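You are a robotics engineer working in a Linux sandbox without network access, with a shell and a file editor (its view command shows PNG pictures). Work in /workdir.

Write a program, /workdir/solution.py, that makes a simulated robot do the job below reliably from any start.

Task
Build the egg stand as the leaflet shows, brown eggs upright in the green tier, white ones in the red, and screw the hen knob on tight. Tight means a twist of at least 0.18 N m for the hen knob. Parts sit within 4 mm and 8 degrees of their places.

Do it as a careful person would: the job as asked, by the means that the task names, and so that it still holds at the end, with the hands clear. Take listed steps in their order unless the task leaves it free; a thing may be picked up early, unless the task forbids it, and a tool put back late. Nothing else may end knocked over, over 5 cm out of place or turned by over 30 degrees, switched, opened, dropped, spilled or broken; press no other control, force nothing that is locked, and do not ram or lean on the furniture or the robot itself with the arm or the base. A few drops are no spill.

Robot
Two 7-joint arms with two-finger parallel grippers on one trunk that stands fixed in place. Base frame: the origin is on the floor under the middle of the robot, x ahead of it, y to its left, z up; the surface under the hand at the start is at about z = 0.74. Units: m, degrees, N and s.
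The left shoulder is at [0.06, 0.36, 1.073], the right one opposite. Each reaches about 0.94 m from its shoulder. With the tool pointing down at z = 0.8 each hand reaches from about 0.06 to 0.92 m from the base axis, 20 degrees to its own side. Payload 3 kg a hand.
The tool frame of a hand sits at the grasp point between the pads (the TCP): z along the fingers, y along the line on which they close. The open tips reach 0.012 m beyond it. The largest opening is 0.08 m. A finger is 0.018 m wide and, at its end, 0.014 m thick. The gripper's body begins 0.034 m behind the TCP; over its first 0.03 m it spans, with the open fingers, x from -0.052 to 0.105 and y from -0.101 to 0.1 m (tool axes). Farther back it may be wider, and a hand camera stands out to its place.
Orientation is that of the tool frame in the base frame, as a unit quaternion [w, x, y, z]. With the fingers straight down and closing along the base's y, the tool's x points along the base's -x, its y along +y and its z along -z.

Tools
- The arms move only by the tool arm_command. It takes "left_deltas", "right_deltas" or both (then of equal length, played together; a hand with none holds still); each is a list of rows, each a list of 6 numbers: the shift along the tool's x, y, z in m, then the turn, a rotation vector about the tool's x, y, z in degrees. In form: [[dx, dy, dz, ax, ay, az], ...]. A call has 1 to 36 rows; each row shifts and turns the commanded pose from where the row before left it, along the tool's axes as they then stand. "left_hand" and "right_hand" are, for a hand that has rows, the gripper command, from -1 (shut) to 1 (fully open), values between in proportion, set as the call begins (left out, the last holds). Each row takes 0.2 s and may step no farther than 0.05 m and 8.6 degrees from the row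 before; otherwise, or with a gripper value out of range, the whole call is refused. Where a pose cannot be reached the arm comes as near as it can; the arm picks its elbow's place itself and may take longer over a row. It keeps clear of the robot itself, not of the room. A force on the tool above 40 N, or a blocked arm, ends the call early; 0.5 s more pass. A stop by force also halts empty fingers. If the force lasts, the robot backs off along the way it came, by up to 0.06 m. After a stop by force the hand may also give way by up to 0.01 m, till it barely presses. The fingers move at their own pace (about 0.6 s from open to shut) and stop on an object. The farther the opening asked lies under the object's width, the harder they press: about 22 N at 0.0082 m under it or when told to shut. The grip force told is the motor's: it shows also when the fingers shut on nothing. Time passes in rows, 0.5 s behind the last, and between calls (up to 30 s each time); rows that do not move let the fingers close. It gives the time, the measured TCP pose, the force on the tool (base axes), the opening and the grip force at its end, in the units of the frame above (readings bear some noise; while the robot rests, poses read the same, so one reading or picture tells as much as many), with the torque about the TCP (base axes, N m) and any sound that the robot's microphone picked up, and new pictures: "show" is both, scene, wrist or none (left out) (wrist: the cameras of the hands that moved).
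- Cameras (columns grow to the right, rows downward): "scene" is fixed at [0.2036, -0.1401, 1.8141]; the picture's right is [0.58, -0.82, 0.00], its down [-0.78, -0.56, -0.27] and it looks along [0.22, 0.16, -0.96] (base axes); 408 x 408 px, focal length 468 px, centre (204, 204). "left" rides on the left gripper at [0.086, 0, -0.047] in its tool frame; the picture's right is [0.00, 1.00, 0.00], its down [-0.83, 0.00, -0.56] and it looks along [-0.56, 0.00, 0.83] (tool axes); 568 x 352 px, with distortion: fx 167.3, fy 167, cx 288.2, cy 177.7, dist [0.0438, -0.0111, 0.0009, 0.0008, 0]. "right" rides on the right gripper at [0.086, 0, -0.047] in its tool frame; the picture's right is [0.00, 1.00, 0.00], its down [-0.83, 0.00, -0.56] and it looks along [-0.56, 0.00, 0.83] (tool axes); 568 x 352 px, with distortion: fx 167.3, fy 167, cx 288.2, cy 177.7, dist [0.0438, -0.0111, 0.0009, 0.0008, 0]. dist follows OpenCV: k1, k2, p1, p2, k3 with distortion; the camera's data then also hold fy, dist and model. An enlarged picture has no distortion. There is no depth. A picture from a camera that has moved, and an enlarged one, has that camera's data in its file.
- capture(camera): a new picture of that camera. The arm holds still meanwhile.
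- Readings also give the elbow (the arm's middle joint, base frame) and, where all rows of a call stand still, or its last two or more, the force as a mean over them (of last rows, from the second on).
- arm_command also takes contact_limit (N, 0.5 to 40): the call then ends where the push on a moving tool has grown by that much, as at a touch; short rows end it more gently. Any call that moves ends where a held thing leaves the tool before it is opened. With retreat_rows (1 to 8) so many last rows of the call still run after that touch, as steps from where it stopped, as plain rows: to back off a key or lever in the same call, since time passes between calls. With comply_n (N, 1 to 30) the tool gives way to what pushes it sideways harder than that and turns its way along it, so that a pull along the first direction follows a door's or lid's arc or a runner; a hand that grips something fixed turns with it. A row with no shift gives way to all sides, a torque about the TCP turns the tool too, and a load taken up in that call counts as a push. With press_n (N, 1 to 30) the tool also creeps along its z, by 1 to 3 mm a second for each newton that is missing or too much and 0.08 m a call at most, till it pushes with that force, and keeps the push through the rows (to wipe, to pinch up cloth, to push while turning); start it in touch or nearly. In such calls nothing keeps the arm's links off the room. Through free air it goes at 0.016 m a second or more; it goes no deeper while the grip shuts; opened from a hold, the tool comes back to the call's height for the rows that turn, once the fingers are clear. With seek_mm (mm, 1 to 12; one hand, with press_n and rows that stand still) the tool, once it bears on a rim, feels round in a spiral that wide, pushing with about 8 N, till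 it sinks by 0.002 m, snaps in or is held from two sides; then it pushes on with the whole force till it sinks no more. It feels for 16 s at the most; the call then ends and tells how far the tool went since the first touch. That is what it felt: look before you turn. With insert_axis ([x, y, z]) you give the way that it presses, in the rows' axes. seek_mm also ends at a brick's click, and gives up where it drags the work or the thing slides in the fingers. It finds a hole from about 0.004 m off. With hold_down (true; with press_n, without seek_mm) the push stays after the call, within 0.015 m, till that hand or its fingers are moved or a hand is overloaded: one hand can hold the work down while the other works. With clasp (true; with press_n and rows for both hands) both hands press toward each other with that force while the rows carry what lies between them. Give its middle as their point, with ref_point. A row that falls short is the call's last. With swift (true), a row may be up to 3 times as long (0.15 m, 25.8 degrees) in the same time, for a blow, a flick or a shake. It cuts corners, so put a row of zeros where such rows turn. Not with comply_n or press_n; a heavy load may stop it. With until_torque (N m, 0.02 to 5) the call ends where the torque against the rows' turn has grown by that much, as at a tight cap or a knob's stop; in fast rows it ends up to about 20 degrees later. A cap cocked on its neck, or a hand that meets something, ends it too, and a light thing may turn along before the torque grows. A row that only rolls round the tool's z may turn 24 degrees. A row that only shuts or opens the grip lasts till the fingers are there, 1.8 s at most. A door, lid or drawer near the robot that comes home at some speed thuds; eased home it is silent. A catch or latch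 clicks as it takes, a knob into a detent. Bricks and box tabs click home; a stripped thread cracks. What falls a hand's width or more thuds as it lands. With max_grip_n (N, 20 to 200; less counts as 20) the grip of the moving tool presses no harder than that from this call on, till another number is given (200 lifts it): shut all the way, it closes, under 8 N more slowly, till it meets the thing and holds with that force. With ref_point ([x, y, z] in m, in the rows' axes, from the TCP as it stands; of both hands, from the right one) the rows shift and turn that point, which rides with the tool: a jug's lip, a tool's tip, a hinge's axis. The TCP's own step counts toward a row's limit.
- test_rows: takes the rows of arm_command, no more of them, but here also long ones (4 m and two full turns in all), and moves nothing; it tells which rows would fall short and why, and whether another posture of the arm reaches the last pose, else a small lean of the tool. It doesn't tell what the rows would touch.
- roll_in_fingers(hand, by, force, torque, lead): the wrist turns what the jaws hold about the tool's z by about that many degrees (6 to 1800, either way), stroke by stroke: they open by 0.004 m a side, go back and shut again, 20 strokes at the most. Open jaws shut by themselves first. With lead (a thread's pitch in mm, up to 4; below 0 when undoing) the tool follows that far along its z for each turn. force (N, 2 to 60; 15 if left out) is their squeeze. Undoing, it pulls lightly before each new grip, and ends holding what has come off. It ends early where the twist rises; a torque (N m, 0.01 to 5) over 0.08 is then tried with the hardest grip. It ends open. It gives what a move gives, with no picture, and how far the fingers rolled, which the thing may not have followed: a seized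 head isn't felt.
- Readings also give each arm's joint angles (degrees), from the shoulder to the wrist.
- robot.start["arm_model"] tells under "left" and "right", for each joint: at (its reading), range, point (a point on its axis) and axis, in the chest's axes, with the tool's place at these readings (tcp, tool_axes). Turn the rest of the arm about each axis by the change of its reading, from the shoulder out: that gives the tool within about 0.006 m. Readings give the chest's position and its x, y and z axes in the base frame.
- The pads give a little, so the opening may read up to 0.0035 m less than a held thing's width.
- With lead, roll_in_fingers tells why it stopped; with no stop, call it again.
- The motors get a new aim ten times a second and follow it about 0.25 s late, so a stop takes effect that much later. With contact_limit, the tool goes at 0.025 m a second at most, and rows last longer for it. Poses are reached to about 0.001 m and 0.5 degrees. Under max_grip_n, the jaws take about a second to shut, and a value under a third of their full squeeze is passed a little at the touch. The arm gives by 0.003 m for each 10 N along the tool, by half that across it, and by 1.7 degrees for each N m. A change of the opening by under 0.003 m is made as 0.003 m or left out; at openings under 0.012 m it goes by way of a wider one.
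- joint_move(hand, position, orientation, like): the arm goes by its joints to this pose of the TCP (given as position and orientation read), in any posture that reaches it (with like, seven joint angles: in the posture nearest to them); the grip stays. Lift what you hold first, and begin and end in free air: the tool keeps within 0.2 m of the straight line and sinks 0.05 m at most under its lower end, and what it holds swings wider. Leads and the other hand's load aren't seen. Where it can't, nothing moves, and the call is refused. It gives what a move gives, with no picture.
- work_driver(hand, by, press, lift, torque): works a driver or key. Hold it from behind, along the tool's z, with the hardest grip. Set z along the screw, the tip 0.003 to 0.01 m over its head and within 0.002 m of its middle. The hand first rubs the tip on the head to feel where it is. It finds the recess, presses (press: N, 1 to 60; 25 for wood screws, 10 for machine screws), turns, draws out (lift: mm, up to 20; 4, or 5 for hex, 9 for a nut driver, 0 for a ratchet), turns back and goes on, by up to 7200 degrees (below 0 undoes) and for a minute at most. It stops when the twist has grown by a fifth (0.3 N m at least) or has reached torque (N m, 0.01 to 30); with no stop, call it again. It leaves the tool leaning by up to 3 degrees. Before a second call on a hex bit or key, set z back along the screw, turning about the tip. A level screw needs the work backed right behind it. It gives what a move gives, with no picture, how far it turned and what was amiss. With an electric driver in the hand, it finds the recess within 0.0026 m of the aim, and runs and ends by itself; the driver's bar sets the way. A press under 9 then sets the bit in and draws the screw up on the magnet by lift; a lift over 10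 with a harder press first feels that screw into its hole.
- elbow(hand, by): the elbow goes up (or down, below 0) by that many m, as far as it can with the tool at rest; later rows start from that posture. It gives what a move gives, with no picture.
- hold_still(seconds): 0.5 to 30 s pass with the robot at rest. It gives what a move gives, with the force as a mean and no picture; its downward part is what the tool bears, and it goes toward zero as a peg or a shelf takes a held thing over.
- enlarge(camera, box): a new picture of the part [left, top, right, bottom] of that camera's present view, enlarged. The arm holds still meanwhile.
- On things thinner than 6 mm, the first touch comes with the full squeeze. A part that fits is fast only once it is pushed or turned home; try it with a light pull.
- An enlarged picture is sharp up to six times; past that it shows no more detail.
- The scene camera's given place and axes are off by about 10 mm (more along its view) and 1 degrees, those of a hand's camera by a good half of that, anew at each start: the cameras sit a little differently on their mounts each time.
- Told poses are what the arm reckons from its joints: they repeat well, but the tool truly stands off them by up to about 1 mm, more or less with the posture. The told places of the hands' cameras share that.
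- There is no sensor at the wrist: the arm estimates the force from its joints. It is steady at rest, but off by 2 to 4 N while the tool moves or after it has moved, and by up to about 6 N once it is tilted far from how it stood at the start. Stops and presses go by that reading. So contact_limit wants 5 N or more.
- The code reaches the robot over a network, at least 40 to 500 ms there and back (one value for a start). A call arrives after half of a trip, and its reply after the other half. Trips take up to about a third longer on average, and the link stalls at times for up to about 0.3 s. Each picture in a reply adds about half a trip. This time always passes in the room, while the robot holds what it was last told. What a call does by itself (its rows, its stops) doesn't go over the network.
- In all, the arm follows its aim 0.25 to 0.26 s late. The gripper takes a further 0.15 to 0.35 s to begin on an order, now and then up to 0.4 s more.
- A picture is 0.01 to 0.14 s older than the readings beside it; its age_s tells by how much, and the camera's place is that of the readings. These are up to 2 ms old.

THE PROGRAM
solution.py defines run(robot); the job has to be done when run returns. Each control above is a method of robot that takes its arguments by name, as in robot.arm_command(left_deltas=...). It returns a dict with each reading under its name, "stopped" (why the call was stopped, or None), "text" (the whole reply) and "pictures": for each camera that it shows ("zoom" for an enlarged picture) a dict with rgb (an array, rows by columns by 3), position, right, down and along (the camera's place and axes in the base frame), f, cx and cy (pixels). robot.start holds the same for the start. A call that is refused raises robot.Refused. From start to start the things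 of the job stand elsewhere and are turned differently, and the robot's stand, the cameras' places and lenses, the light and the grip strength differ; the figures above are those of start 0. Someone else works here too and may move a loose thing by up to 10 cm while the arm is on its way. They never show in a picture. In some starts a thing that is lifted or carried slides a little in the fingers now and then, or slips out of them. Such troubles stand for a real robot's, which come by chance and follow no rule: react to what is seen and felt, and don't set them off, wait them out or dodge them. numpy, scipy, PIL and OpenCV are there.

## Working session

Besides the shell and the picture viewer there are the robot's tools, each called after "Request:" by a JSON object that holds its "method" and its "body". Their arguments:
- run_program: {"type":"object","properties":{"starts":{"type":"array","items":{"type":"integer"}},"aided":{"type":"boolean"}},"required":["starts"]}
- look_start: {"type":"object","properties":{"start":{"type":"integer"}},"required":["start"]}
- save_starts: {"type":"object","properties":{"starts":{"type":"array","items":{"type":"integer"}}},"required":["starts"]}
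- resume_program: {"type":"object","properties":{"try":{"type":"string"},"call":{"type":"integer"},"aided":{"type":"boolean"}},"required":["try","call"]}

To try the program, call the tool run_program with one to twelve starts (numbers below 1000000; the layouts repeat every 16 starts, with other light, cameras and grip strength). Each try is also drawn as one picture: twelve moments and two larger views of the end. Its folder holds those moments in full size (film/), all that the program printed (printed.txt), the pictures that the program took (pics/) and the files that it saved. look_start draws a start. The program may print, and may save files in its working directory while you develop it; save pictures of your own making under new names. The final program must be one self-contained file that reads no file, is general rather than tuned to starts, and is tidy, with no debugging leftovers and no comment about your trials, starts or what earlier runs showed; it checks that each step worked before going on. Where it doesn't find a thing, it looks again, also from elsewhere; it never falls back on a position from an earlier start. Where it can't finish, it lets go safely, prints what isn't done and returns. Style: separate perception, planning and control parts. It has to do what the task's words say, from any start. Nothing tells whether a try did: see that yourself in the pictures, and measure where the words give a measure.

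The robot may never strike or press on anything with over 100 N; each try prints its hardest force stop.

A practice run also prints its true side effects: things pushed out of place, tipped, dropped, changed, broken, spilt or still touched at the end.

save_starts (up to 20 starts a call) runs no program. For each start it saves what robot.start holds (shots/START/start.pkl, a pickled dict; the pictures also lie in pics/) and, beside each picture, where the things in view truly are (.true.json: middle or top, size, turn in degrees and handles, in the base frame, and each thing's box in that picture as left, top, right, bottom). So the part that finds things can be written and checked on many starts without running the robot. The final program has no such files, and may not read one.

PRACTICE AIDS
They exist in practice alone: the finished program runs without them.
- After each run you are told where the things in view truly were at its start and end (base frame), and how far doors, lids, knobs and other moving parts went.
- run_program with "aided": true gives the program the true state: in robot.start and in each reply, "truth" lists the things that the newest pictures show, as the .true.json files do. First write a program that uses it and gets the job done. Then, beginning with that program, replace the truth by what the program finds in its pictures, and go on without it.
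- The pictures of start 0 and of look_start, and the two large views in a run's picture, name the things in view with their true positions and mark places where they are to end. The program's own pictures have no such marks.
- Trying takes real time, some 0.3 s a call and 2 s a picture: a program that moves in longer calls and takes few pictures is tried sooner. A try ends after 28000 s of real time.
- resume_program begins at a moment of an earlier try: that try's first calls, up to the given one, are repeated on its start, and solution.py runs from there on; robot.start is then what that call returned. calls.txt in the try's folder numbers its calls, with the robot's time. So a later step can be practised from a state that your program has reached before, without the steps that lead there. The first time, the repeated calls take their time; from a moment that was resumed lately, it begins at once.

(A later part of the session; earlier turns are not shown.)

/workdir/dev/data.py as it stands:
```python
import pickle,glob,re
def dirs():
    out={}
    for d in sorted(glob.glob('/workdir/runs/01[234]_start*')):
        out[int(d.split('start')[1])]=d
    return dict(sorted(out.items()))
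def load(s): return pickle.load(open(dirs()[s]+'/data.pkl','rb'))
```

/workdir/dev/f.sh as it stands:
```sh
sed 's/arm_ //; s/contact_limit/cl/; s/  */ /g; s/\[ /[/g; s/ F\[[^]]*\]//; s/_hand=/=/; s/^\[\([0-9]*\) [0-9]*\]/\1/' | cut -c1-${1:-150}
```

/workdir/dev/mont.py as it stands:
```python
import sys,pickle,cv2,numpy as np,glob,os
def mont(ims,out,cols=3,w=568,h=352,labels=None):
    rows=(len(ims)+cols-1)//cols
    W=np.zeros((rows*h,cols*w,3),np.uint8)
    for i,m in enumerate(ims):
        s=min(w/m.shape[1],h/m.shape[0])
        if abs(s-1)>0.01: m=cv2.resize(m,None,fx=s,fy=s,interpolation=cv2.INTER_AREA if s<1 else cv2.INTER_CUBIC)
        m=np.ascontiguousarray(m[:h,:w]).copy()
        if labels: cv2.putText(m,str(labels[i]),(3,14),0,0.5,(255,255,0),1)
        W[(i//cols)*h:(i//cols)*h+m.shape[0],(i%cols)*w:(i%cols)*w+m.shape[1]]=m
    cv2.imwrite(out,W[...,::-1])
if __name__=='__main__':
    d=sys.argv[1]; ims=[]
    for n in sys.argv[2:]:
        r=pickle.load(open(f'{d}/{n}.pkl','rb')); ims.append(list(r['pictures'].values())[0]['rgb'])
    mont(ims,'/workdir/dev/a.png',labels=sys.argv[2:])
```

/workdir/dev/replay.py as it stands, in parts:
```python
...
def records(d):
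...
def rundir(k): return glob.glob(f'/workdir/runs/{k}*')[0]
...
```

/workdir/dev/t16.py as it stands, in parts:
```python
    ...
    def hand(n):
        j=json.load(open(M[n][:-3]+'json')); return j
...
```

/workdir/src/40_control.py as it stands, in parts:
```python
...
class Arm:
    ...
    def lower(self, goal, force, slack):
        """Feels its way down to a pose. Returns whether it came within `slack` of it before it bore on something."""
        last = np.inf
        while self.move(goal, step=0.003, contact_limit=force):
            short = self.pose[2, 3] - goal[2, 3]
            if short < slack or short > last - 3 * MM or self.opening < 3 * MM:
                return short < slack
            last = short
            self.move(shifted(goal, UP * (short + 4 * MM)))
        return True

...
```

```bash
cd /workdir; grep -v "^\[[0-9 ]*\]      " runs/018_start33/log.txt | bash dev/f.sh 130 | grep -E "ADVANCE|search|missing|TROUBLE|REFUSED|RECOVER|REVIEW|TIGHT|surveyed|tight" | head -120; cat runs/018_start33/printed.txt
```

```text
35 surveyed foot: [668 115 827] t0.0 s0.00 ERR[-0.2 0.1 -0.4] tt0 dyaw0.6 yaw-42.4 cpu4
35 === ADVANCE lower short collar
35 search
116 missing 0 []
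141 === ADVANCE green tier
165 === ADVANCE brown egg
188 === ADVANCE brown egg
213 === ADVANCE brown egg
218 === ADVANCE brown egg
242 === ADVANCE brown egg
242 search
285 REFUSED joint_move it found no way there; nothing moved
285 !!! TROUBLE no way for the right arm: it found no way there; nothing moved
285 === RECOVER
289 === ADVANCE brown egg
289 search
336 REFUSED joint_move it found no way there; nothing moved
336 !!! TROUBLE no way for the right arm: it found no way there; nothing moved
336 === RECOVER
341 === ADVANCE brown egg
341 search
382 REFUSED joint_move it found no way there; nothing moved
382 !!! TROUBLE no way for the right arm: it found no way there; nothing moved
382 === RECOVER
386 === ADVANCE brown egg
386 REVIEW brown egg
390 search
451 missing 0 ['egg:w 0.66', 'short_collar:b 0.65']
469 === ADVANCE brown egg
494 === ADVANCE brown egg
518 === ADVANCE long collar
543 === ADVANCE red tier
566 === ADVANCE white egg
592 === ADVANCE white egg
597 === ADVANCE white egg
597 search
660 missing 0 ['egg:w 0.66']
665 === ADVANCE white egg
665 search
728 missing 0 ['egg:w 0.67', 'short_collar:b 0.67']
733 === ADVANCE white egg
733 search
741 missing 0 ['egg:w 0.67', 'short_collar:b 0.67', 'egg:w 0.66']
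745 === ADVANCE white egg
745 search
826 missing 0 ['short_collar:b 0.70']
831 === ADVANCE white egg
831 REVIEW white egg
837 search
904 missing 0 ['egg:w 0.68']
909 === ADVANCE white egg
909 search
972 missing 0 ['egg:w 0.69']
977 === ADVANCE white egg
977 search
1040 missing 0 ['egg:w 0.67']
1045 === ADVANCE white egg
1045 search
1108 missing 0 ['egg:w 0.69']
1113 === ADVANCE white egg
1113 search
1176 missing 0 ['egg:w 0.67']
1181 === ADVANCE white egg
1181 search
1260 missing 0 []
1265 === ADVANCE white egg
1265 search
1328 missing 0 ['egg:w 0.69']
1333 === ADVANCE white egg
1333 search
1402 missing 0 ['egg:w 0.69']
1428 === ADVANCE white egg
1454 === ADVANCE white egg
1481 REVIEW white egg
1487 === ADVANCE upper short collar
1512 === ADVANCE hen knob
1530 === ADVANCE hen knob
1530 search
1536 missing 0 []
1555 === ADVANCE hen knob
1555 search
1561 missing 0 []
1591 === TIGHTEN
1626 tight False
1626 === TIGHTEN
1685 tight False
1685 === TIGHTEN
1747 tight False
1747 === TIGHTEN
1779 tight False
1779 === TIGHTEN
1798 tight True
1798 === RECOVER
Trying again: no way for the right arm: it found no way there; nothing moved.
Trying again: no way for the right arm: it found no way there; nothing moved.
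Trying again: no way for the right arm: it found no way there; nothing moved.
The egg stand is built and the hen knob is tight.
calls 1799 clock 4036 real 4666 cpu 1334
```

```bash
cd /workdir; grep -v "^\[[0-9 ]*\]      " runs/018_start33/log.txt | bash dev/f.sh 170 | awk '$1>=205 && $1<=760' | grep -E "anew|decide|confirm|missing|TROUBLE" | head -40
```

```text
213 decide(0s) to_seat l c1.0 w42/58 L8>8 egg:b [442.9 130. 776.4] t0 -> [711.3 161.7 780.8]
218 decide(4s) aside r c3.9 w42/58 L14>0 egg:b [499. 134.9 769.2] t104 -> [491.1 153.5 769.6]
225 anew(4s) aside r c4.2 w42/58 L17>0 egg:b [499.9 135.2 769.2] t107 -> [491.1 153.5 769.6] | egg:b [500 135 769] t107.4 s0.67 ERR[-0.1 -0.8 1.2] tt105
229 confirm True egg:b [500 136 769] t107.4 s0.67 ERR[0.1 0.4 1.2] tt105
285 !!! TROUBLE no way for the right arm: it found no way there; nothing moved
336 !!! TROUBLE no way for the right arm: it found no way there; nothing moved
382 !!! TROUBLE no way for the right arm: it found no way there; nothing moved
451 missing 0 ['egg:w 0.66', 'short_collar:b 0.65']
451 decide(18s) aside l c4.8 w42/58 L58>45 egg:b [474.9 184.7 769.2] t103 -> [638. 496.2 748.4]
455 anew(4s) aside l c4.8 w42/58 L59>45 egg:b [473.6 184.5 769.2] t104 -> [638. 496.2 748.4] | egg:b [474 185 769] t104.0 s0.79 ERR[-0.4 0.5 1.2] tt105
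458 confirm True egg:b [475 184 769] t104.0 s0.79 ERR[0.7 -0.2 1.2] tt105
469 decide(14s) to_seat l c0.8 w42/58 L1>0 egg:b [604.6 -114.7 781. ] t1 -> [711.3 162.5 780.8]
475 anew(0s) to_seat l c0.8 w42/58 L1>0 egg:b [604.3 -115. 780. ] t1 -> [711.3 162.5 780.8] | egg:b [604 -115 780] t0.5 s0.86 ERR[-0.7 -0. -1. ] tt0
477 confirm True egg:b [605 -115 780] t0.4 s0.86 ERR[-0.3 0.4 -0.9] tt0
494 decide(17s) to_seat l c0.8 w42/58 L0>0 egg:b [637.4 496.9 776. ] t0 -> [625.7 67.2 780.8]
498 anew(0s) to_seat l c0.8 w42/58 L0>0 egg:b [637.3 496.9 776.4] t0 -> [625.7 67.2 780.8] | egg:b [637 497 776] t0.0 s0.84 ERR[0.3 -1.1 -0.6] tt0
501 confirm True egg:b [637 498 776] t0.0 s0.84 ERR[-0. -0.3 -0.6] tt0
518 decide(16s) to_seat l c0.7 w29/45 L0>0 long_collar:b [651.6 240.1 768.4] t0 -> [668.2 114.8 842.8]
524 anew(1s) to_seat l c1.0 w29/45 L8>8 long_collar:b [650.9 240.1 768.4] t0 -> [668.2 114.8 842.8] | long_collar:b [651 240 768] t0.0 s0.70 ERR[-0.1 0.1 -0.6] tt0
526 confirm True long_collar:b [650 240 768] t0.0 s0.70 ERR[-0.6 0.1 -0.6] tt0
543 decide(16s) to_seat l c1.4 w28/44 L10>10 red_tier:r [484.5 399.8 760.4] t0 -> [667.6 114.3 855.8]
547 anew(0s) to_seat l c1.4 w28/44 L10>10 red_tier:r [485.4 400. 760.4] t0 -> [667.6 114.3 855.8] | red_tier:r [485 400 760] t0.0 s0.70 ERR[0.4 -0. -0.6] tt0 dyaw0.1
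549 confirm True red_tier:r [485 400 760] t0.0 s0.70 ERR[-0.3 0. -0.6] tt0 dyaw-0.0
566 decide(16s) to_seat l c0.5 w42/58 L1>0 egg:w [604.2 -39.8 780. ] t1 -> [722. 117. 844.8]
570 anew(0s) to_seat l c0.4 w42/58 L1>0 egg:w [604.9 -39.6 780.2] t1 -> [722. 117. 844.8] | egg:w [605 -40 780] t1.0 s0.70 ERR[-0.1 0.4 -0.8] tt0
573 confirm True egg:w [605 -40 780] t0.9 s0.70 ERR[-0.2 0.4 -0.8] tt0
592 decide(14s) to_seat r c0.8 w42/58 L0>0 egg:w [770.5 -98.8 767.4] t0 -> [613.8 111.1 844.8]
660 missing 0 ['egg:w 0.66']
660 decide(0s) to_seat r c0.8 w42/58 L0>0 egg:w [770.9 -98.4 767.4] t0 -> [613.8 111.1 844.8]
728 missing 0 ['egg:w 0.67', 'short_collar:b 0.67']
728 decide(0s) to_seat r c0.8 w42/58 L0>0 egg:w [771.2 -99.1 767.4] t0 -> [613.8 111.1 844.8]
741 missing 0 ['egg:w 0.67', 'short_collar:b 0.67', 'egg:w 0.66']
741 decide(0s) to_seat r c0.8 w42/58 L0>0 egg:w [770.7 -99.2 767.4] t0 -> [613.8 111.1 844.8]
```

```bash
cd /workdir; cat runs/018_start33/log.txt | sed 's/arm_ //; s/contact_limit/cl/; s/  */ /g; s/\[ /[/g; s/_hand=/=/; s/^\[\([0-9]*\) [0-9]*\]/\1/' | awk '$1>=1575' | grep -E "hold|until|STOP|tight|TIGHT|seated|press" | cut -c1-140 | head -90
```

```text
1578 r cl=7 [667.8 115. 928.9] w24.9 F[0.6 1.7 0.7] Tz0.28 STOP touch
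1579 r press_n=6 [667.9 115.1 928.9] w24.9 F[-1.2 0.2 6.3] Tz0.28 
1580 r until_torque=0.25 [668.6 114.7 928.3] w24.9 F[-2.8 -3.7 4.2] Tz0.45 
1591 seated? white egg True off[-0.1 0.2 -0.1] egg:w [614 111 873] t0.9 s0.89 ERR[0.2 0.4 -0.3] tt1
1591 seated? white egg True off[-0.1 0.1 0.4] egg:w [672 61 873] t1.0 s0.89 ERR[-0.4 0. 0.3] tt1
1591 seated? hen knob True off[-0.1 0.1 6.7] hen:w [668 115 927] t0.2 s0.81 ERR[-0.3 0.3 -0.2] tt0
1591 === TIGHTEN
1598 hold r seconds=1 [668.4 114.7 925.9] w25.2 F[-0.8 0.2 0.5] Tz0.14 
1599 r until_torque=0.25 [668.2 114.6 925.7] w25.2 F[0.2 2.6 0.3] Tz0.24 STOP the torque grew by the amount asked; the commanded pose is now
1600 hold r seconds=1 [668.2 114.6 925.7] w25.2 F[0.2 2.7 0.3] Tz0.25 
1602 hold r seconds=1 [668.2 114.6 925.7] w25.2 F[-0.3 2.2 0.5] Tz0.26 
1604 hold r seconds=1 [668.2 114.6 925.7] w25.2 F[1.2 2.9 0.7] Tz0.30 
1606 hold r seconds=1 [668.2 114.6 925.7] w25.2 F[1.2 2.3 1.1] Tz0.33 
1608 hold r seconds=1 [668.2 114.6 925.7] w25.2 F[2.3 2.7 -0.1] Tz0.28 
1610 hold r seconds=1 [668.2 114.6 925.7] w25.2 F[3.1 2.7 0.1] Tz0.30 
1612 hold r seconds=1 [668.2 114.6 925.7] w25.2 F[1.9 3. 0.5] Tz0.27 
1614 hold r seconds=1 [668.2 114.6 925.7] w25.2 F[0.9 2. -0.2] Tz0.23 
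1626 seated? white egg True off[-0. -0. 0.3] egg:w [614 111 873] t0.9 s0.90 ERR[0.2 0.1 0.1] tt1
1626 seated? white egg True off[-0.1 0.1 0.8] egg:w [672 61 874] t1.1 s0.88 ERR[-0.5 -0.1 0.6] tt1
1626 seated? hen knob True off[0.3 0.3 6.7] hen:w [668 115 927] t0.4 s0.82 ERR[-0. -0.7 -0.1] tt0
1626 tight False
1626 === TIGHTEN
1634 hold r seconds=1 [360.2 -450. 1120.2] w80.0 F[0.4 2. -1.5] Tz0.19 
1635 l until_torque=0.25 [668. 115. 924.9] w25.5 F[-1.6 3. 3.6] Tz0.01 
1639 hold r seconds=1 [360.2 -450. 1120.2] w80.0 F[0.5 0.5 -1.1] Tz0.21 
1640 l until_torque=0.25 [668.2 115.2 926.1] w24.9 F[-1.3 4.5 2.4] Tz0.17 
1644 hold r seconds=1 [360.2 -450. 1120.2] w80.0 F[-0.7 2.4 -0.8] Tz0.22 
1645 l until_torque=0.25 [668.1 115.4 927.1] w24.9 F[-1.3 3.5 2.5] Tz0.05 
1649 hold r seconds=1 [360.1 -450. 1120.2] w80.0 F[-0.2 1.9 -2.2] Tz0.28 
1650 l until_torque=0.25 [668.2 114.9 927.7] w25.2 F[-1.2 3.5 4.3] Tz0.06 
1654 hold r seconds=1 [360.2 -450. 1120.2] w80.0 F[0.1 3. -0.8] Tz0.26 
1655 l until_torque=0.25 [668. 115. 928.8] w25.5 F[-1.9 4.6 2.3] Tz-0.05 
1659 hold r seconds=1 [360.2 -450. 1120.2] w80.0 F[0.1 3.1 -0.6] Tz0.26 
1660 l until_torque=0.25 [667.5 114.2 930.3] w25.2 F[-1.4 -0.3 2.4] Tz0.02 STOP the torque grew by the amount asked; the commanded pose is n
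1661 hold r seconds=1 [360.2 -450. 1120.2] w80.0 F[-0.9 2.5 -0.4] Tz0.26 
1663 hold r seconds=1 [360.2 -450. 1120.2] w80.0 F[-1.1 2.3 -0.3] Tz0.24 
1665 hold r seconds=1 [360.2 -450. 1120.2] w80.0 F[-1.2 2.4 -0.4] Tz0.26 
1667 hold r seconds=1 [360.2 -450. 1120.2] w80.0 F[-1. 2.4 -0.3] Tz0.27 
1669 hold r seconds=1 [360.2 -450. 1120.2] w80.0 F[-1.1 2.5 -0.3] Tz0.26 
1671 hold r seconds=1 [360.2 -450. 1120.2] w80.0 F[-1. 2.4 -0.3] Tz0.28 
1673 hold r seconds=1 [360.2 -450. 1120.2] w80.0 F[-1. 2.5 -0.4] Tz0.27 
1675 hold r seconds=1 [360.2 -450. 1120.2] w80.0 F[-1.3 2.4 -0.5] Tz0.28 
1685 seated? white egg True off[-0.3 -0.2 -0.7] egg:w [722 118 872] t4.5 s0.85 ERR[-0.1 -0.2 -0.8] tt4
1685 seated? white egg True off[0. -0. -0.9] egg:w [665 169 872] t0.8 s0.89 ERR[-0. 0.5 -1. ] tt0
1685 seated? hen knob True off[-0.1 -0.5 2.2] hen:w [668 115 922] t0.5 s0.79 ERR[-0.2 0.5 -1.7] tt0
1685 tight False
1685 === TIGHTEN
1694 hold r seconds=1 [360.2 -450. 1120.2] w80.0 F[1.5 0.3 0.2] Tz0.13 
1695 l until_torque=0.25 [668.2 114.7 923.4] w24.9 F[-2.9 3.9 3.1] Tz0.12 
1699 hold r seconds=1 [360.2 -450. 1120.2] w80.0 F[0.2 1.9 -0.9] Tz0.18 
1700 l until_torque=0.25 [668.1 114.9 923.6] w24.9 F[-1.8 2.7 2.8] Tz-0.08 
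1704 hold r seconds=1 [360.2 -450. 1120.2] w80.0 F[0.2 2.1 -1.6] Tz0.19 
1705 l until_torque=0.25 [668.1 114.7 924.7] w25.2 F[-0.4 1.2 2.8] Tz-0.04 
1709 hold r seconds=1 [360.2 -450. 1120.2] w80.0 F[-0.4 1.8 -0.4] Tz0.20 
1710 l until_torque=0.25 [667.7 114.3 925.5] w25.5 F[-1.1 0.6 3.3] Tz-0.11 
1714 hold r seconds=1 [360.2 -450. 1120.2] w80.0 F[-0.2 1.9 2. ] Tz0.21 
1715 l until_torque=0.25 [667.9 114.6 926.4] w25.5 F[-1.6 0. 2.9] Tz-0.12 
1719 hold r seconds=1 [360.1 -450. 1120.2] w80.0 F[1.4 1.6 -0.7] Tz0.19 
1720 l until_torque=0.25 [667.7 114.4 928.2] w24.9 F[-0.6 0.6 3.1] Tz-0.22 STOP the torque grew by the amount asked; the commanded pose is n
1721 hold r seconds=1 [360.2 -450. 1120.2] w80.0 F[1.3 1.8 -1.1] Tz0.18 
1723 hold r seconds=1 [360.2 -450. 1120.2] w80.0 F[1.2 1.7 -1.2] Tz0.18 
1725 hold r seconds=1 [360.1 -450. 1120.2] w80.0 F[1.1 1.7 -1.2] Tz0.19 
1727 hold r seconds=1 [360.2 -450. 1120.2] w80.0 F[1.2 1.7 -1.3] Tz0.19 
1729 hold r seconds=1 [360.2 -450. 1120.2] w80.0 F[1.1 1.9 -1. ] Tz0.19 
1731 hold r seconds=1 [360.1 -450. 1120.2] w80.0 F[1.1 1.5 -1. ] Tz0.19 
1733 hold r seconds=1 [360.1 -450. 1120.2] w80.0 F[1.1 1.5 -1.2] Tz0.19 
1735 hold r seconds=1 [360.2 -450. 1120.2] w80.0 F[1.4 1.6 -1. ] Tz0.18 
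1747 seated? white egg True off[-0.6 -0.2 -0.5] egg:w [722 117 872] t4.7 s0.84 ERR[-0.3 -0.4 -0.7] tt4
1747 seated? white egg True off[-0.7 -0.2 -1.1] egg:w [614 111 872] t0.9 s0.84 ERR[-0.3 -0.5 -0.3] tt1
1747 seated? white egg True off[-0.4 -0. -0.6] egg:w [665 168 872] t0.9 s0.88 ERR[-0.7 0.1 -0.8] tt0
1747 seated? hen knob True off[0.1 -0.6 -0.8] hen:w [668 114 919] t0.4 s0.78 ERR[0.1 -0. -0.7] tt0
1747 tight False
1747 === TIGHTEN
1755 hold r seconds=1 [668.2 114.3 922. ] w24.9 F[1.2 1.6 -0.3] Tz0.28 
1756 r until_torque=0.25 [668.2 114.2 922. ] w25.2 F[0.1 0.9 0.1] Tz0.09 STOP the torque grew by the amount asked; the commanded pose is now
1757 hold r seconds=1 [668.2 114.2 922. ] w25.2 F[0.2 0.2 -0.1] Tz0.11 
1759 hold r seconds=1 [668.2 114.2 922. ] w25.2 F[0.1 0.4 -0.1] Tz0.39 
1761 hold r seconds=1 [668.3 114.2 922. ] w25.2 F[0.2 0. -0.7] Tz0.32 
1763 hold r seconds=1 [668.2 114.2 922. ] w24.9 F[0.5 0.5 -0.4] Tz0.33 
1765 hold r seconds=1 [668.3 114.1 922. ] w24.9 F[-0.2 -0.6 -0.9] Tz0.37 
1767 hold r seconds=1 [668.3 114.1 922. ] w24.6 F[0.3 0.7 -0.4] Tz0.31 
1769 hold r seconds=1 [668.3 114.1 922. ] w24.6 F[0.9 0.6 -0.7] Tz0.34 
1771 hold r seconds=1 [668.3 114.1 922.1] w24.9 F[0.6 1.3 -1.7] Tz0.33 
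1779 seated? white egg True off[0.2 -0.4 -0.8] egg:w [723 116 872] t3.6 s0.84 ERR[0.6 0.3 -0.9] tt4
1779 seated? white egg True off[0. -0.2 -1. ] egg:w [615 112 872] t0.7 s0.88 ERR[0.5 0.3 -0.2] tt1
1779 seated? white egg True off[-0. -0.1 -1.2] egg:w [666 168 872] t1.0 s0.84 ERR[0.3 0.5 -0.3] tt0
1779 seated? white egg True off[0.1 -0.2 -0.3] egg:w [671 60 873] t0.8 s0.88 ERR[0.6 0.5 -0.4] tt0
1779 seated? hen knob True off[0.4 -0.7 -0.5] hen:w [669 114 920] t0.1 s0.77 ERR[0.5 0.2 -0.4] tt0
1779 tight False
1779 === TIGHTEN
```

```bash
cd /workdir; cat dev/lib.py | head -70; cat dev/replay.py
```

```text
import sys,time
sys.path.insert(0,'/workdir/dev')
import glob as _g
for _f in [x.split('/')[-1][:-3] for x in sorted(_g.glob('/workdir/src/[0-3]*.py'))]:
    exec(compile(open(f'/workdir/src/{_f}.py').read(),_f,'exec'))
from data import *
from mont import mont
np.set_printoptions(precision=2,suppress=True,linewidth=170)
NOMINAL=make_pose((0.0856,0,-0.0475),Rotation.from_matrix(np.array([[0,1,0],[-0.8270,0,-0.5622],[-0.5622,0,0.8270]]).T).as_matrix())
def told(p): return make_pose(p['position'],Rotation.from_matrix(np.array([p['right'],p['down'],p['along']]).T).as_matrix())
def views_of(D,mode='cam',mounts=None):
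    cams={h:Camera(NOMINAL.copy() if mounts is None else mounts[h].copy()) for h in HANDS}
    for c in cams.values(): c.doubt=8*MM if mounts is None else 1.5*MM
    out=[]
    for e in D['data']:
        if e['tag']=='scene': continue
        tool=told(e['pic'])@invert(NOMINAL) if mode=='cam' else e['tool']
        v=View(e['pic'],cams[e['hand']],tool,e['opening']); v.tag=e['tag']; v.hand=e['hand']; v.target=e.get('target'); out.append(v)
    return cams,out
SH={'egg stand foot':'FOOT','short collar':'SHORT_COLLAR','long collar':'LONG_COLLAR','large egg tier':'GREEN_TIER','small egg tier':'RED_TIER','breakfast egg':'EGG','hen knob':'HEN','egg stand parts board':'BOARD'}
def true_thing(t):
    sh=globals()[SH[t['name']]]; c=np.array(t['centre']); yaw=t['yaw']
    if sh is BOARD: return Thing(sh,make_pose((c[0],c[1],0.749),about('z',yaw+90)))
    if sh is RED_TIER: yaw+=0
    if sh is GREEN_TIER: yaw+=0
    R=about('z',yaw)
    return Thing(sh,make_pose(c-R@sh.middle,R))
def draw(v,things,others=(),creases=True,k=1,count=400,crop=None):
    im=cv2.resize(v.rgb,None,fx=k,fy=k,interpolation=cv2.INTER_CUBIC).clip(0,255).astype('u1')
    m=cv2.resize(v.clear,None,fx=k,fy=k,interpolation=cv2.INTER_NEAREST); im[m==0]=(im[m==0]*0.7+[0,0,70]).astype('u1')
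    allp=[]
    for t in things:
        p,_=v.outline(t,[o for o in (*things,*others) if o is not t],creases,count)
        px=(v.project(apply(t.pose,p))+0.5)*k-0.5; allp.append(px)
        for x,y in np.round(px).astype(int): cv2.rectangle(im,(x,y),(x,y),(0,255,255),-1)
    if crop is not None and len(allp[0]):
        lo=np.maximum(allp[0].min(0)-crop,0).astype(int); hi=(allp[0].max(0)+crop).astype(int); im=im[lo[1]:hi[1],lo[0]:hi[0]]
    return im
import pickle
def setup(s,mode='tool'):
    D=load(s); cal=pickle.load(open(f'/workdir/dev/cal_{mode}.pkl','rb'))[s]
    cams,V=views_of(D,mode,cal['mounts'])
    return D,cams,V,{n:Thing(globals()[SH[n]],p.copy()) for n,p in cal['poses'].items()}
def all_true(s,D,T):
    hens=pickle.load(open('/workdir/dev/hens.pkl','rb')); th=[]
    for t in D['truth']:
        if t['name'] in T: x=T[t['name']]
        elif t['name']=='hen knob': x=Thing(HEN,hens[s].copy())
        elif t['name'] in SH: x=true_thing(t)
        else: continue
        x.truth=t; th.append(x)
    return th

def nm(sh): return [k for k,v in globals().items() if v is sh and k.isupper()][0]
def compare(things,truth,quiet=False):
    TT=[t for t in truth if t['name'] in SH and 'board' not in t['name']]; used=set(); out=[]
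    for b in things:
        n=min(range(len(TT)),key=lambda i:np.linalg.norm(TT[i]['centre']-b.middle)); t=TT[n]; d=np.linalg.norm(t['centre']-b.middle)
        ok=d<0.012 and SH[t['name']]==nm(b.shape); tl=tilt(b.pose); tl=min(tl,180-tl) if 'collar' in t['name'] else tl
        if ok: used.add(n)
        if not ok: out.append(f"FALSE {nm(b.shape)} {b.colour} {b.score:.2f} {b.middle.round(2)} near {t['name']} {d*1000:.0f}")
        elif not quiet or d>0.003 or abs(tl-t['tilt'])>8: out.append(f"{nm(b.shape)}:{b.colour[:1]} {b.score:.2f} d{d*1000:.1f} t{tl:.0f}/{t['tilt']}")
    return out+[f"MISS {t['name']} {t['centre']} t{t['tilt']}" for i,t in enumerate(TT) if i not in used]
def scene_of(s):
    A={**pickle.load(open('/workdir/dev/scenesa.pkl','rb')),**pickle.load(open('/workdir/dev/scenesb.pkl','rb'))}[s]
    S=Scene.__new__(Scene); S.seats=leaflet_order(); S.board=Thing(BOARD,A['board']); S.foot=Thing(FOOT,A['foot']); S.leaflet=Thing(LEAFLET,A['leaflet']); S.clutter=A['clutter']
    S.cameras=[Camera(m,1.5*MM,b,t) for m,b,t in A['cams']]; S.loose=[Thing(globals()[n],p,c,1) for n,p,c in A['loose']]
    st=pickle.load(open('/workdir/shots/1/start.pkl','rb'))
    chest=make_pose(st["chest position"], np.array(st["chest axes"]).T)
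    return S,{h:Chain(st['arm_model'][h],chest) for h in HANDS}
"""python replay.py RUN [stop_call]: replays a recorded run with the present sources (or the run's own with OWN=1)."""
import sys, pickle, zlib, glob, os
def records(d):
    f = open(d + '/rec.pkl', 'rb')
    pics = iter(sorted((p for p in glob.glob(d + '/pics/*.png') if '/000_' not in p), key=lambda p: int(p.split('/')[-1].split('_')[0])))
    while True:
        try: rec = pickle.loads(zlib.decompress(pickle.load(f)))
        except EOFError: return
        if rec[0] != 'start' and isinstance(rec[2], dict):
            for k, p in (rec[2].get('pictures') or {}).items():
                rec[2]['pictures'][k] = Lazy(p, file=next(pics))
        yield rec
class Lazy(dict):
    def __getitem__(self, k):
        import cv2
        return cv2.imread(dict.__getitem__(self, 'file'))[..., ::-1].copy() if k == 'rgb' else dict.__getitem__(self, k)
class End(BaseException): pass
class Fake:
    replay = True
    class Refused(Exception): pass
    def __init__(self, d, stop=1e9):
        self.it = records(d); self.start = next(self.it)[2]; self.n = 0; self.stop = stop
    def __getattr__(self, name):
        def call(**kw):
            self.n += 1
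            if self.n > self.stop: raise End
            rec = next(self.it, None)
            if rec is None or rec[0] != name: print('diverged at', self.n, name, rec and rec[0]); raise End
            if isinstance(rec[2], str): raise self.Refused(rec[2])
            return rec[2]
        return call
def rundir(k): return glob.glob(f'/workdir/runs/{k}*')[0]
def replay(k, stop=1e9, own=True, patch=None):
    d = rundir(k); os.environ['REPLAY_LOG'] = '/tmp/replay.txt'
    G = {'__name__': '__main__'}
    src = open(d + '/solution.py').read() if own else ''.join(open(f).read() for f in sorted(glob.glob('/workdir/src/*.py'))) + open('/workdir/dev/debug.py').read()
    exec(compile(src, 'sol', 'exec'), G)
    init = G['Job'].__init__
    def keep(self, r): G['JOB'] = self; init(self, r)
    G['Job'].__init__ = keep
    if patch: patch(G)
    try: G['run'](Fake(d, stop))
    except End: pass
    return G
```

```bash
cd /workdir; cat > dev/tq.py <<'EOF'
import sys; sys.path.insert(0,'/workdir/dev')
from replay import *
import numpy as np
from scipy.spatial.transform import Rotation as R
d=rundir(sys.argv[1]); a,b=int(sys.argv[2]),int(sys.argv[3]); hand='right'
for n,(name,kw,r) in enumerate(records(d)):
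    if 'left_deltas' in kw: hand='left'
    if 'right_deltas' in kw: hand='right'
    if a<=n<=b and isinstance(r,dict) and f'{hand}_position' in r:
        w,x,y,z=r[f'{hand}_orientation']; M=R.from_quat([x,y,z,w]).as_matrix()
        rows=np.array(kw.get(f'{hand}_deltas',[[0]*6]))
        print(n,name[:4],hand[0],f"cmd dz{rows[:,2].sum()*1000:.1f} roll{rows[:,5].sum():.0f} g={kw.get(hand+'_hand','')!s:.5} | z{r[hand+'_position'][2]*1000:.1f} yaw{np.degrees(np.arctan2(M[1,0],M[0,0])):.2f} w{r[hand+'_gripper_width']*1000:.1f} Fz{r[hand+'_wrist_force'][2]:.1f} Tz{r[hand+'_ft_torque'][2]:.2f}", 'STOP' if r['stopped'] else '')
    if n>b: break
EOF
python dev/tq.py 018_start33 1754 1795; python dev/tq.py 018_start33 1632 1646; grep -n "TIGHTEN\|tight" runs/018_start50/log.txt
```

```text
1754 arm_ r cmd dz0.0 roll0 g=-1.0 | z922.0 yaw-56.31 w24.9 Fz-0.2 Tz0.29 
1755 hold r cmd dz0.0 roll0 g= | z922.0 yaw-56.31 w24.9 Fz-0.3 Tz0.28 
1756 arm_ r cmd dz0.6 roll180 g= | z922.0 yaw-59.59 w25.2 Fz0.1 Tz0.09 STOP
1757 hold r cmd dz0.0 roll0 g= | z922.0 yaw-59.49 w25.2 Fz-0.1 Tz0.11 
1758 arm_ r cmd dz0.0 roll1 g= | z922.0 yaw-59.59 w25.2 Fz-0.2 Tz0.40 
1759 hold r cmd dz0.0 roll0 g= | z922.0 yaw-59.75 w25.2 Fz-0.1 Tz0.39 
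1760 arm_ r cmd dz0.0 roll1 g= | z922.0 yaw-60.57 w25.2 Fz-0.6 Tz0.43 
1761 hold r cmd dz0.0 roll0 g= | z922.0 yaw-60.77 w25.2 Fz-0.7 Tz0.32 
1762 arm_ r cmd dz0.0 roll1 g= | z922.0 yaw-61.85 w24.9 Fz-0.4 Tz0.44 
1763 hold r cmd dz0.0 roll0 g= | z922.0 yaw-62.01 w24.9 Fz-0.4 Tz0.33 
1764 arm_ r cmd dz0.0 roll1 g= | z922.0 yaw-62.58 w24.9 Fz-1.0 Tz0.41 
1765 hold r cmd dz0.0 roll0 g= | z922.0 yaw-62.77 w24.9 Fz-0.9 Tz0.37 
1766 arm_ r cmd dz0.0 roll1 g= | z922.0 yaw-63.91 w24.6 Fz-0.2 Tz0.36 
1767 hold r cmd dz0.0 roll0 g= | z922.0 yaw-64.01 w24.6 Fz-0.4 Tz0.31 
1768 arm_ r cmd dz0.0 roll1 g= | z922.0 yaw-64.84 w24.9 Fz-0.7 Tz0.41 
1769 hold r cmd dz0.0 roll0 g= | z922.0 yaw-65.00 w24.6 Fz-0.7 Tz0.34 
1770 arm_ r cmd dz0.0 roll1 g= | z922.1 yaw-65.76 w24.9 Fz-1.8 Tz0.43 
1771 hold r cmd dz0.0 roll0 g= | z922.1 yaw-66.01 w24.9 Fz-1.7 Tz0.33 
1772 arm_ r cmd dz0.0 roll1 g= | z922.1 yaw-66.74 w24.9 Fz-1.2 Tz0.43 
1773 arm_ r cmd dz0.0 roll0 g=0.5 | z922.1 yaw-67.32 w60.0 Fz-0.8 Tz0.13 
1774 arm_ r cmd dz-60.0 roll0 g= | z981.6 yaw-67.32 w60.0 Fz-1.6 Tz0.06 
1775 arm_ r cmd dz0.0 roll0 g=1.0 | z982.1 yaw-67.32 w80.0 Fz-0.2 Tz0.05 
1776 join r cmd dz0.0 roll0 g= | z1020.0 yaw-120.01 w80.0 Fz-0.1 Tz0.15 
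1778 join r cmd dz0.0 roll0 g= | z1019.8 yaw150.06 w80.0 Fz0.6 Tz0.31 
1780 join r cmd dz0.0 roll0 g= | z999.8 yaw-58.82 w80.0 Fz0.3 Tz0.35 
1781 arm_ r cmd dz18.4 roll0 g= | z982.2 yaw-58.92 w80.0 Fz0.4 Tz0.15 
1783 arm_ r cmd dz0.0 roll0 g=0.5 | z981.7 yaw-58.92 w60.0 Fz0.6 Tz0.11 
1784 arm_ r cmd dz10.0 roll0 g= | z972.0 yaw-58.92 w60.0 Fz-1.0 Tz0.15 
1785 arm_ r cmd dz50.0 roll0 g= | z922.0 yaw-58.92 w60.0 Fz1.5 Tz0.10 
1786 arm_ r cmd dz0.0 roll0 g=-1.0 | z922.1 yaw-58.92 w24.9 Fz0.8 Tz0.11 
1787 hold r cmd dz0.0 roll0 g= | z922.1 yaw-58.92 w24.9 Fz0.7 Tz0.11 
1788 arm_ r cmd dz0.6 roll180 g= | z922.1 yaw-62.26 w25.2 Fz0.0 Tz0.30 STOP
1789 hold r cmd dz0.0 roll0 g= | z922.1 yaw-62.26 w25.2 Fz-0.1 Tz0.32 
1790 arm_ r cmd dz0.0 roll1 g= | z922.1 yaw-62.26 w25.2 Fz0.2 Tz0.54 
1791 hold r cmd dz0.0 roll0 g= | z922.1 yaw-62.52 w25.2 Fz0.3 Tz0.54 
1792 arm_ r cmd dz0.0 roll0 g=0.5 | z922.1 yaw-62.93 w60.3 Fz0.0 Tz0.29 
1793 arm_ r cmd dz-60.0 roll0 g= | z982.0 yaw-62.93 w60.3 Fz-0.9 Tz0.21 
1794 arm_ r cmd dz0.0 roll0 g=1.0 | z982.4 yaw-62.93 w80.0 Fz0.1 Tz0.19 
1795 join r cmd dz0.0 roll0 g= | z1019.8 yaw-119.75 w80.0 Fz-0.4 Tz0.27 
1632 arm_ l cmd dz50.0 roll0 g= | z925.4 yaw-110.36 w60.0 Fz4.4 Tz0.02 
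1633 arm_ l cmd dz0.0 roll0 g=-1.0 | z925.5 yaw-110.36 w25.5 Fz4.4 Tz0.01 
1634 hold l cmd dz0.0 roll0 g= | z925.5 yaw-110.36 w25.5 Fz4.1 Tz0.01 
1635 arm_ l cmd dz0.6 roll180 g= | z924.9 yaw69.38 w25.5 Fz3.6 Tz0.01 
1636 arm_ l cmd dz0.0 roll0 g=0.5 | z926.4 yaw69.38 w60.3 Fz2.2 Tz0.02 
1637 arm_ l cmd dz-0.6 roll-180 g= | z926.6 yaw-110.04 w60.3 Fz2.7 Tz-0.08 
1638 arm_ l cmd dz0.0 roll0 g=-1.0 | z926.6 yaw-110.52 w24.9 Fz2.5 Tz-0.08 
1639 hold l cmd dz0.0 roll0 g= | z926.6 yaw-110.52 w24.9 Fz2.5 Tz-0.07 
1640 arm_ l cmd dz0.6 roll180 g= | z926.1 yaw69.64 w24.9 Fz2.4 Tz0.17 
1641 arm_ l cmd dz0.0 roll0 g=0.5 | z927.2 yaw69.48 w60.0 Fz3.0 Tz0.15 
1642 arm_ l cmd dz-0.6 roll-180 g= | z927.7 yaw-110.11 w60.0 Fz3.3 Tz-0.05 
1643 arm_ l cmd dz0.0 roll0 g=-1.0 | z927.7 yaw-110.36 w24.9 Fz3.2 Tz-0.09 
1644 hold l cmd dz0.0 roll0 g= | z927.7 yaw-110.36 w24.9 Fz3.2 Tz-0.08 
1645 arm_ l cmd dz0.6 roll180 g= | z927.1 yaw69.38 w24.9 Fz2.5 Tz0.05 
1646 arm_ l cmd dz0.0 roll0 g=0.5 | z927.6 yaw69.38 w59.7 Fz2.5 Tz-0.07 
232:[439 827] === TIGHTEN
290:[512 1007] tight True
```

```bash
cd /workdir; python - <<'EOF'
import sys; sys.path.insert(0,'/workdir/dev')
from replay import *
last=None
for n,(name,kw,r) in enumerate(records(rundir('018_start33'))):
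    if isinstance(r,dict) and r.get('truth') and r.get('pictures'):
        h=[t for t in r['truth'] if 'hen' in t['name']]
        if h and n>1570: print(n,h[0])
    if n in (1635,1756): print(r['text'])
EOF
```

```text
1576 {'name': 'hen knob', 'centre': [0.67, 0.115, 0.947], 'size': [0.047, 0.027, 0.059], 'yaw': 138.0, 'tilt': 0, 'foot_top_z': [0.918, 0.977]}
1587 {'name': 'hen knob', 'centre': [0.668, 0.115, 0.927], 'size': [0.047, 0.027, 0.059], 'yaw': -42.0, 'tilt': 0, 'foot_top_z': [0.898, 0.957]}
1591 {'name': 'hen knob', 'centre': [0.668, 0.115, 0.927], 'size': [0.047, 0.027, 0.059], 'yaw': -42.0, 'tilt': 0, 'foot_top_z': [0.898, 0.957]}
1593 {'name': 'hen knob', 'centre': [0.668, 0.115, 0.927], 'size': [0.047, 0.027, 0.059], 'yaw': -42.0, 'tilt': 0, 'foot_top_z': [0.898, 0.957]}
1622 {'name': 'hen knob', 'centre': [0.668, 0.116, 0.927], 'size': [0.047, 0.027, 0.059], 'yaw': -111.0, 'tilt': 0, 'foot_top_z': [0.897, 0.956]}
1626 {'name': 'hen knob', 'centre': [0.668, 0.116, 0.927], 'size': [0.047, 0.027, 0.059], 'yaw': -111.0, 'tilt': 0, 'foot_top_z': [0.897, 0.956]}
1629 {'name': 'hen knob', 'centre': [0.668, 0.116, 0.927], 'size': [0.047, 0.027, 0.059], 'yaw': -111.0, 'tilt': 0, 'foot_top_z': [0.897, 0.956]}
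clock: 3741.2
left_position: [0.668, 0.115, 0.9249]
left_orientation: [-0.002, 0.822, 0.569, 0.001]
left_wrist_force: [-1.6, 3.0, 3.6]
left_ft_torque: [-0.08, -0.02, 0.01]
left_gripper_width: 0.0255
left_grip_force: 16.9
left_joint angles: [-3.9, 31.2, 29.3, 101.6, -18.9, 52.2, -77.0]
left_elbow: [0.2871, 0.335, 1.3061]
right_position: [0.3602, -0.4499, 1.1202]
right_orientation: [-0.001, 0.0, 1.0, -0.001]
right_wrist_force: [0.5, 2.2, -1.5]
right_ft_torque: [-0.22, 0.11, 0.18]
right_gripper_width: 0.08
right_grip_force: 0.0
right_joint angles: [-15.5, -45.2, -0.9, 151.3, -0.8, 74.1, -15.9]
right_elbow: [-0.1008, -0.3171, 1.354]
left joints allow a turn about the tool's z of: [150.0, -210.0]
chest position: [0.0001, 0.0002, 1.0729]
chest axes: [[1.0, 0.0, -0.0001], [0.0, 1.0, -0.0001], [0.0001, 0.0001, 1.0]]
1683 {'name': 'hen knob', 'centre': [0.668, 0.114, 0.924], 'size': [0.047, 0.027, 0.059], 'yaw': 41.0, 'tilt': 0, 'foot_top_z': [0.894, 0.953]}
1685 {'name': 'hen knob', 'centre': [0.668, 0.114, 0.924], 'size': [0.047, 0.027, 0.059], 'yaw': 41.0, 'tilt': 0, 'foot_top_z': [0.894, 0.953]}
1689 {'name': 'hen knob', 'centre': [0.668, 0.114, 0.924], 'size': [0.047, 0.027, 0.059], 'yaw': 41.0, 'tilt': 0, 'foot_top_z': [0.894, 0.953]}
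1743 {'name': 'hen knob', 'centre': [0.668, 0.114, 0.92], 'size': [0.047, 0.027, 0.059], 'yaw': 124.0, 'tilt': 0, 'foot_top_z': [0.891, 0.95]}
1747 {'name': 'hen knob', 'centre': [0.668, 0.114, 0.92], 'size': [0.047, 0.027, 0.059], 'yaw': 124.0, 'tilt': 0, 'foot_top_z': [0.891, 0.95]}
1750 {'name': 'hen knob', 'centre': [0.668, 0.114, 0.92], 'size': [0.047, 0.027, 0.059], 'yaw': 124.0, 'tilt': 0, 'foot_top_z': [0.891, 0.95]}
clock: 3970.7
left_position: [0.3599, 0.4801, 1.1199]
left_orientation: [0.001, 0.002, 1.0, -0.002]
left_wrist_force: [-2.7, 1.0, 2.9]
left_ft_torque: [-0.11, -0.17, -0.07]
left_gripper_width: 0.0798
left_grip_force: 0.1
left_joint angles: [-22.0, -43.3, 0.1, 150.2, 0.2, 73.0, -22.2]
left_elbow: [-0.085, 0.3009, 1.36]
right_position: [0.6682, 0.1142, 0.922]
right_orientation: [0.0, 0.868, -0.497, 0.001]
right_wrist_force: [0.1, 0.9, 0.1]
right_ft_torque: [-0.23, 0.12, 0.09]
right_gripper_width: 0.0252
right_grip_force: 19.6
right_joint angles: [36.6, 51.4, 2.2, 62.1, -2.0, 66.7, -81.6]
right_elbow: [0.2982, -0.1793, 1.206]
right joints allow a turn about the tool's z of: [210.0, -140.0]
chest position: [-0.0001, 0.0002, 1.0729]
chest axes: [[1.0, 0.0, 0.0001], [0.0, 1.0, -0.0001], [-0.0001, 0.0001, 1.0]]
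stopped in row 2 (right hand): the torque grew by the amount asked; the commanded pose is now the measured one
1777 {'name': 'hen knob', 'centre': [0.668, 0.114, 0.92], 'size': [0.047, 0.027, 0.059], 'yaw': 121.0, 'tilt': 0, 'foot_top_z': [0.891, 0.95]}
1779 {'name': 'hen knob', 'centre': [0.668, 0.114, 0.92], 'size': [0.047, 0.027, 0.059], 'yaw': 121.0, 'tilt': 0, 'foot_top_z': [0.891, 0.95]}
1782 {'name': 'hen knob', 'centre': [0.668, 0.114, 0.92], 'size': [0.047, 0.027, 0.059], 'yaw': 121.0, 'tilt': 0, 'foot_top_z': [0.891, 0.95]}
1796 {'name': 'hen knob', 'centre': [0.668, 0.114, 0.92], 'size': [0.047, 0.027, 0.059], 'yaw': 121.0, 'tilt': 0, 'foot_top_z': [0.891, 0.95]}
1798 {'name': 'hen knob', 'centre': [0.668, 0.114, 0.92], 'size': [0.047, 0.027, 0.059], 'yaw': 121.0, 'tilt': 0, 'foot_top_z': [0.891, 0.95]}
```

```bash
cd /workdir; python - <<'EOF'
import sys; sys.path.insert(0,'/workdir/dev')
from replay import *
for run,n0 in (('018_start33',1570),('018_start50',425)):
  for n,(name,kw,r) in enumerate(records(rundir(run))):
    if isinstance(r,dict) and r.get('truth') and r.get('pictures') and n>n0:
        print(n,[(t['name'][:9],t['yaw'],t['centre']) for t in r['truth'] if t['name'] in ('hen knob','egg stand foot')], [t['yaw'] for t in r['truth'] if 'tier' in t['name']])
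EOF
python dev/tq.py 018_start50 492 508; ls runs | head -40; grep -l -i "twist\|torque" runs/*/printed.txt
```

```text
1576 [('egg stand', -43.0, [0.668, 0.115, 0.827]), ('hen knob', 138.0, [0.67, 0.115, 0.947])] [47.0, -131.0]
1587 [('egg stand', -43.0, [0.668, 0.115, 0.827]), ('hen knob', -42.0, [0.668, 0.115, 0.927])] [47.0, -131.0]
1591 [('egg stand', -43.0, [0.668, 0.115, 0.827]), ('hen knob', -42.0, [0.668, 0.115, 0.927])] [47.0, -131.0]
1593 [('egg stand', -43.0, [0.668, 0.115, 0.827]), ('hen knob', -42.0, [0.668, 0.115, 0.927])] [47.0, -131.0]
1622 [('egg stand', -43.0, [0.668, 0.115, 0.827]), ('hen knob', -111.0, [0.668, 0.116, 0.927])] [47.0, -131.0]
1626 [('egg stand', -43.0, [0.668, 0.115, 0.827]), ('hen knob', -111.0, [0.668, 0.116, 0.927])] [47.0, -131.0]
1629 [('egg stand', -43.0, [0.668, 0.115, 0.827]), ('hen knob', -111.0, [0.668, 0.116, 0.927])] [47.0, -131.0]
1683 [('egg stand', -43.0, [0.668, 0.115, 0.827]), ('hen knob', 41.0, [0.668, 0.114, 0.924])] [47.0, -131.0]
1685 [('egg stand', -43.0, [0.668, 0.115, 0.827]), ('hen knob', 41.0, [0.668, 0.114, 0.924])] [47.0, -131.0]
1689 [('egg stand', -43.0, [0.668, 0.115, 0.827]), ('hen knob', 41.0, [0.668, 0.114, 0.924])] [47.0, -131.0]
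1743 [('egg stand', -43.0, [0.668, 0.115, 0.827]), ('hen knob', 124.0, [0.668, 0.114, 0.92])] [46.0, -132.0]
1747 [('egg stand', -43.0, [0.668, 0.115, 0.827]), ('hen knob', 124.0, [0.668, 0.114, 0.92])] [46.0, -132.0]
1750 [('egg stand', -43.0, [0.668, 0.115, 0.827]), ('hen knob', 124.0, [0.668, 0.114, 0.92])] [46.0, -132.0]
1777 [('egg stand', -43.0, [0.668, 0.115, 0.827]), ('hen knob', 121.0, [0.668, 0.114, 0.92])] [46.0, -133.0]
1779 [('egg stand', -43.0, [0.668, 0.115, 0.827]), ('hen knob', 121.0, [0.668, 0.114, 0.92])] [46.0, -133.0]
1782 [('egg stand', -43.0, [0.668, 0.115, 0.827]), ('hen knob', 121.0, [0.668, 0.114, 0.92])] [46.0, -133.0]
1796 [('egg stand', -43.0, [0.668, 0.115, 0.827]), ('hen knob', 121.0, [0.668, 0.114, 0.92])] [46.0, -133.0]
1798 [('egg stand', -43.0, [0.668, 0.115, 0.827]), ('hen knob', 121.0, [0.668, 0.114, 0.92])] [46.0, -133.0]
426 [('egg stand', -90.0, [0.56, 0.19, 0.827]), ('hen knob', -45.0, [0.56, 0.19, 0.947])] [-88.0, -178.0]
437 [('egg stand', -90.0, [0.56, 0.19, 0.827]), ('hen knob', 135.0, [0.56, 0.19, 0.927])] [-88.0, -178.0]
439 [('egg stand', -90.0, [0.56, 0.19, 0.827]), ('hen knob', 135.0, [0.56, 0.19, 0.927])] [-88.0, -178.0]
441 [('egg stand', -90.0, [0.56, 0.19, 0.827]), ('hen knob', 135.0, [0.56, 0.19, 0.927])] [-88.0, -178.0]
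510 [('egg stand', -92.0, [0.562, 0.19, 0.827]), ('hen knob', -64.0, [0.561, 0.19, 0.92])] [-91.0, 179.0]
512 [('egg stand', -92.0, [0.562, 0.19, 0.827]), ('hen knob', -64.0, [0.561, 0.19, 0.92])] [-91.0, 179.0]
492 arm_ r cmd dz0.6 roll180 g= | z934.2 yaw133.84 w23.8 Fz1.1 Tz0.02 
493 arm_ r cmd dz0.0 roll0 g=0.5 | z934.2 yaw133.74 w59.7 Fz1.1 Tz0.01 
494 arm_ r cmd dz-0.6 roll-180 g= | z935.5 yaw-45.54 w59.7 Fz0.5 Tz0.06 
495 arm_ r cmd dz0.0 roll0 g=-1.0 | z935.6 yaw-45.90 w22.8 Fz0.4 Tz0.06 
496 hold r cmd dz0.0 roll0 g= | z935.6 yaw-45.90 w22.8 Fz0.4 Tz0.06 
497 arm_ r cmd dz0.6 roll180 g= | z935.2 yaw133.84 w22.8 Fz1.4 Tz0.17 
498 arm_ r cmd dz0.0 roll0 g=0.5 | z935.2 yaw133.84 w59.7 Fz1.3 Tz0.05 
499 arm_ r cmd dz-0.6 roll-180 g= | z935.8 yaw-45.64 w59.7 Fz-0.6 Tz-0.03 
500 arm_ r cmd dz0.0 roll0 g=-1.0 | z935.7 yaw-45.90 w22.1 Fz-0.4 Tz-0.03 
501 hold r cmd dz0.0 roll0 g= | z935.7 yaw-45.90 w22.1 Fz-0.4 Tz-0.04 
502 arm_ r cmd dz0.6 roll180 g= | z942.2 yaw-81.88 w15.2 Fz1.4 Tz0.41 STOP
503 hold r cmd dz0.0 roll0 g= | z942.3 yaw-81.72 w14.9 Fz1.9 Tz0.47 
504 arm_ r cmd dz0.0 roll0 g=0.5 | z941.8 yaw-82.62 w60.1 Fz-0.3 Tz0.03 
505 arm_ r cmd dz-60.0 roll0 g= | z1001.3 yaw-82.62 w60.1 Fz0.4 Tz-0.08 
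506 arm_ r cmd dz0.0 roll0 g=1.0 | z1001.7 yaw-82.62 w79.9 Fz0.5 Tz-0.10 
507 arm_ r cmd dz-17.8 roll0 g= | z1018.8 yaw-82.62 w79.9 Fz0.0 Tz0.06 
508 join r cmd dz0.0 roll0 g= | z1020.4 yaw-120.10 w79.9 Fz1.2 Tz0.09 
002_start1
003_start0
004_start0
005_start0
007_start0
008_start0
009_start0
010_start0
011_start0
012_start0
013_start17
013_start18
013_start19
013_start20
013_start21
013_start22
013_start23
013_start24
014_start25
014_start26
014_start27
014_start28
014_start29
014_start30
014_start31
015_start0
015_start2
016_start32
016_start35
016_start36
016_start39
016_start42
016_start44
016_start45
016_start46
017_start34
017_start48
018_start33
018_start50
runs/010_start0/printed.txt
runs/011_start0/printed.txt
```

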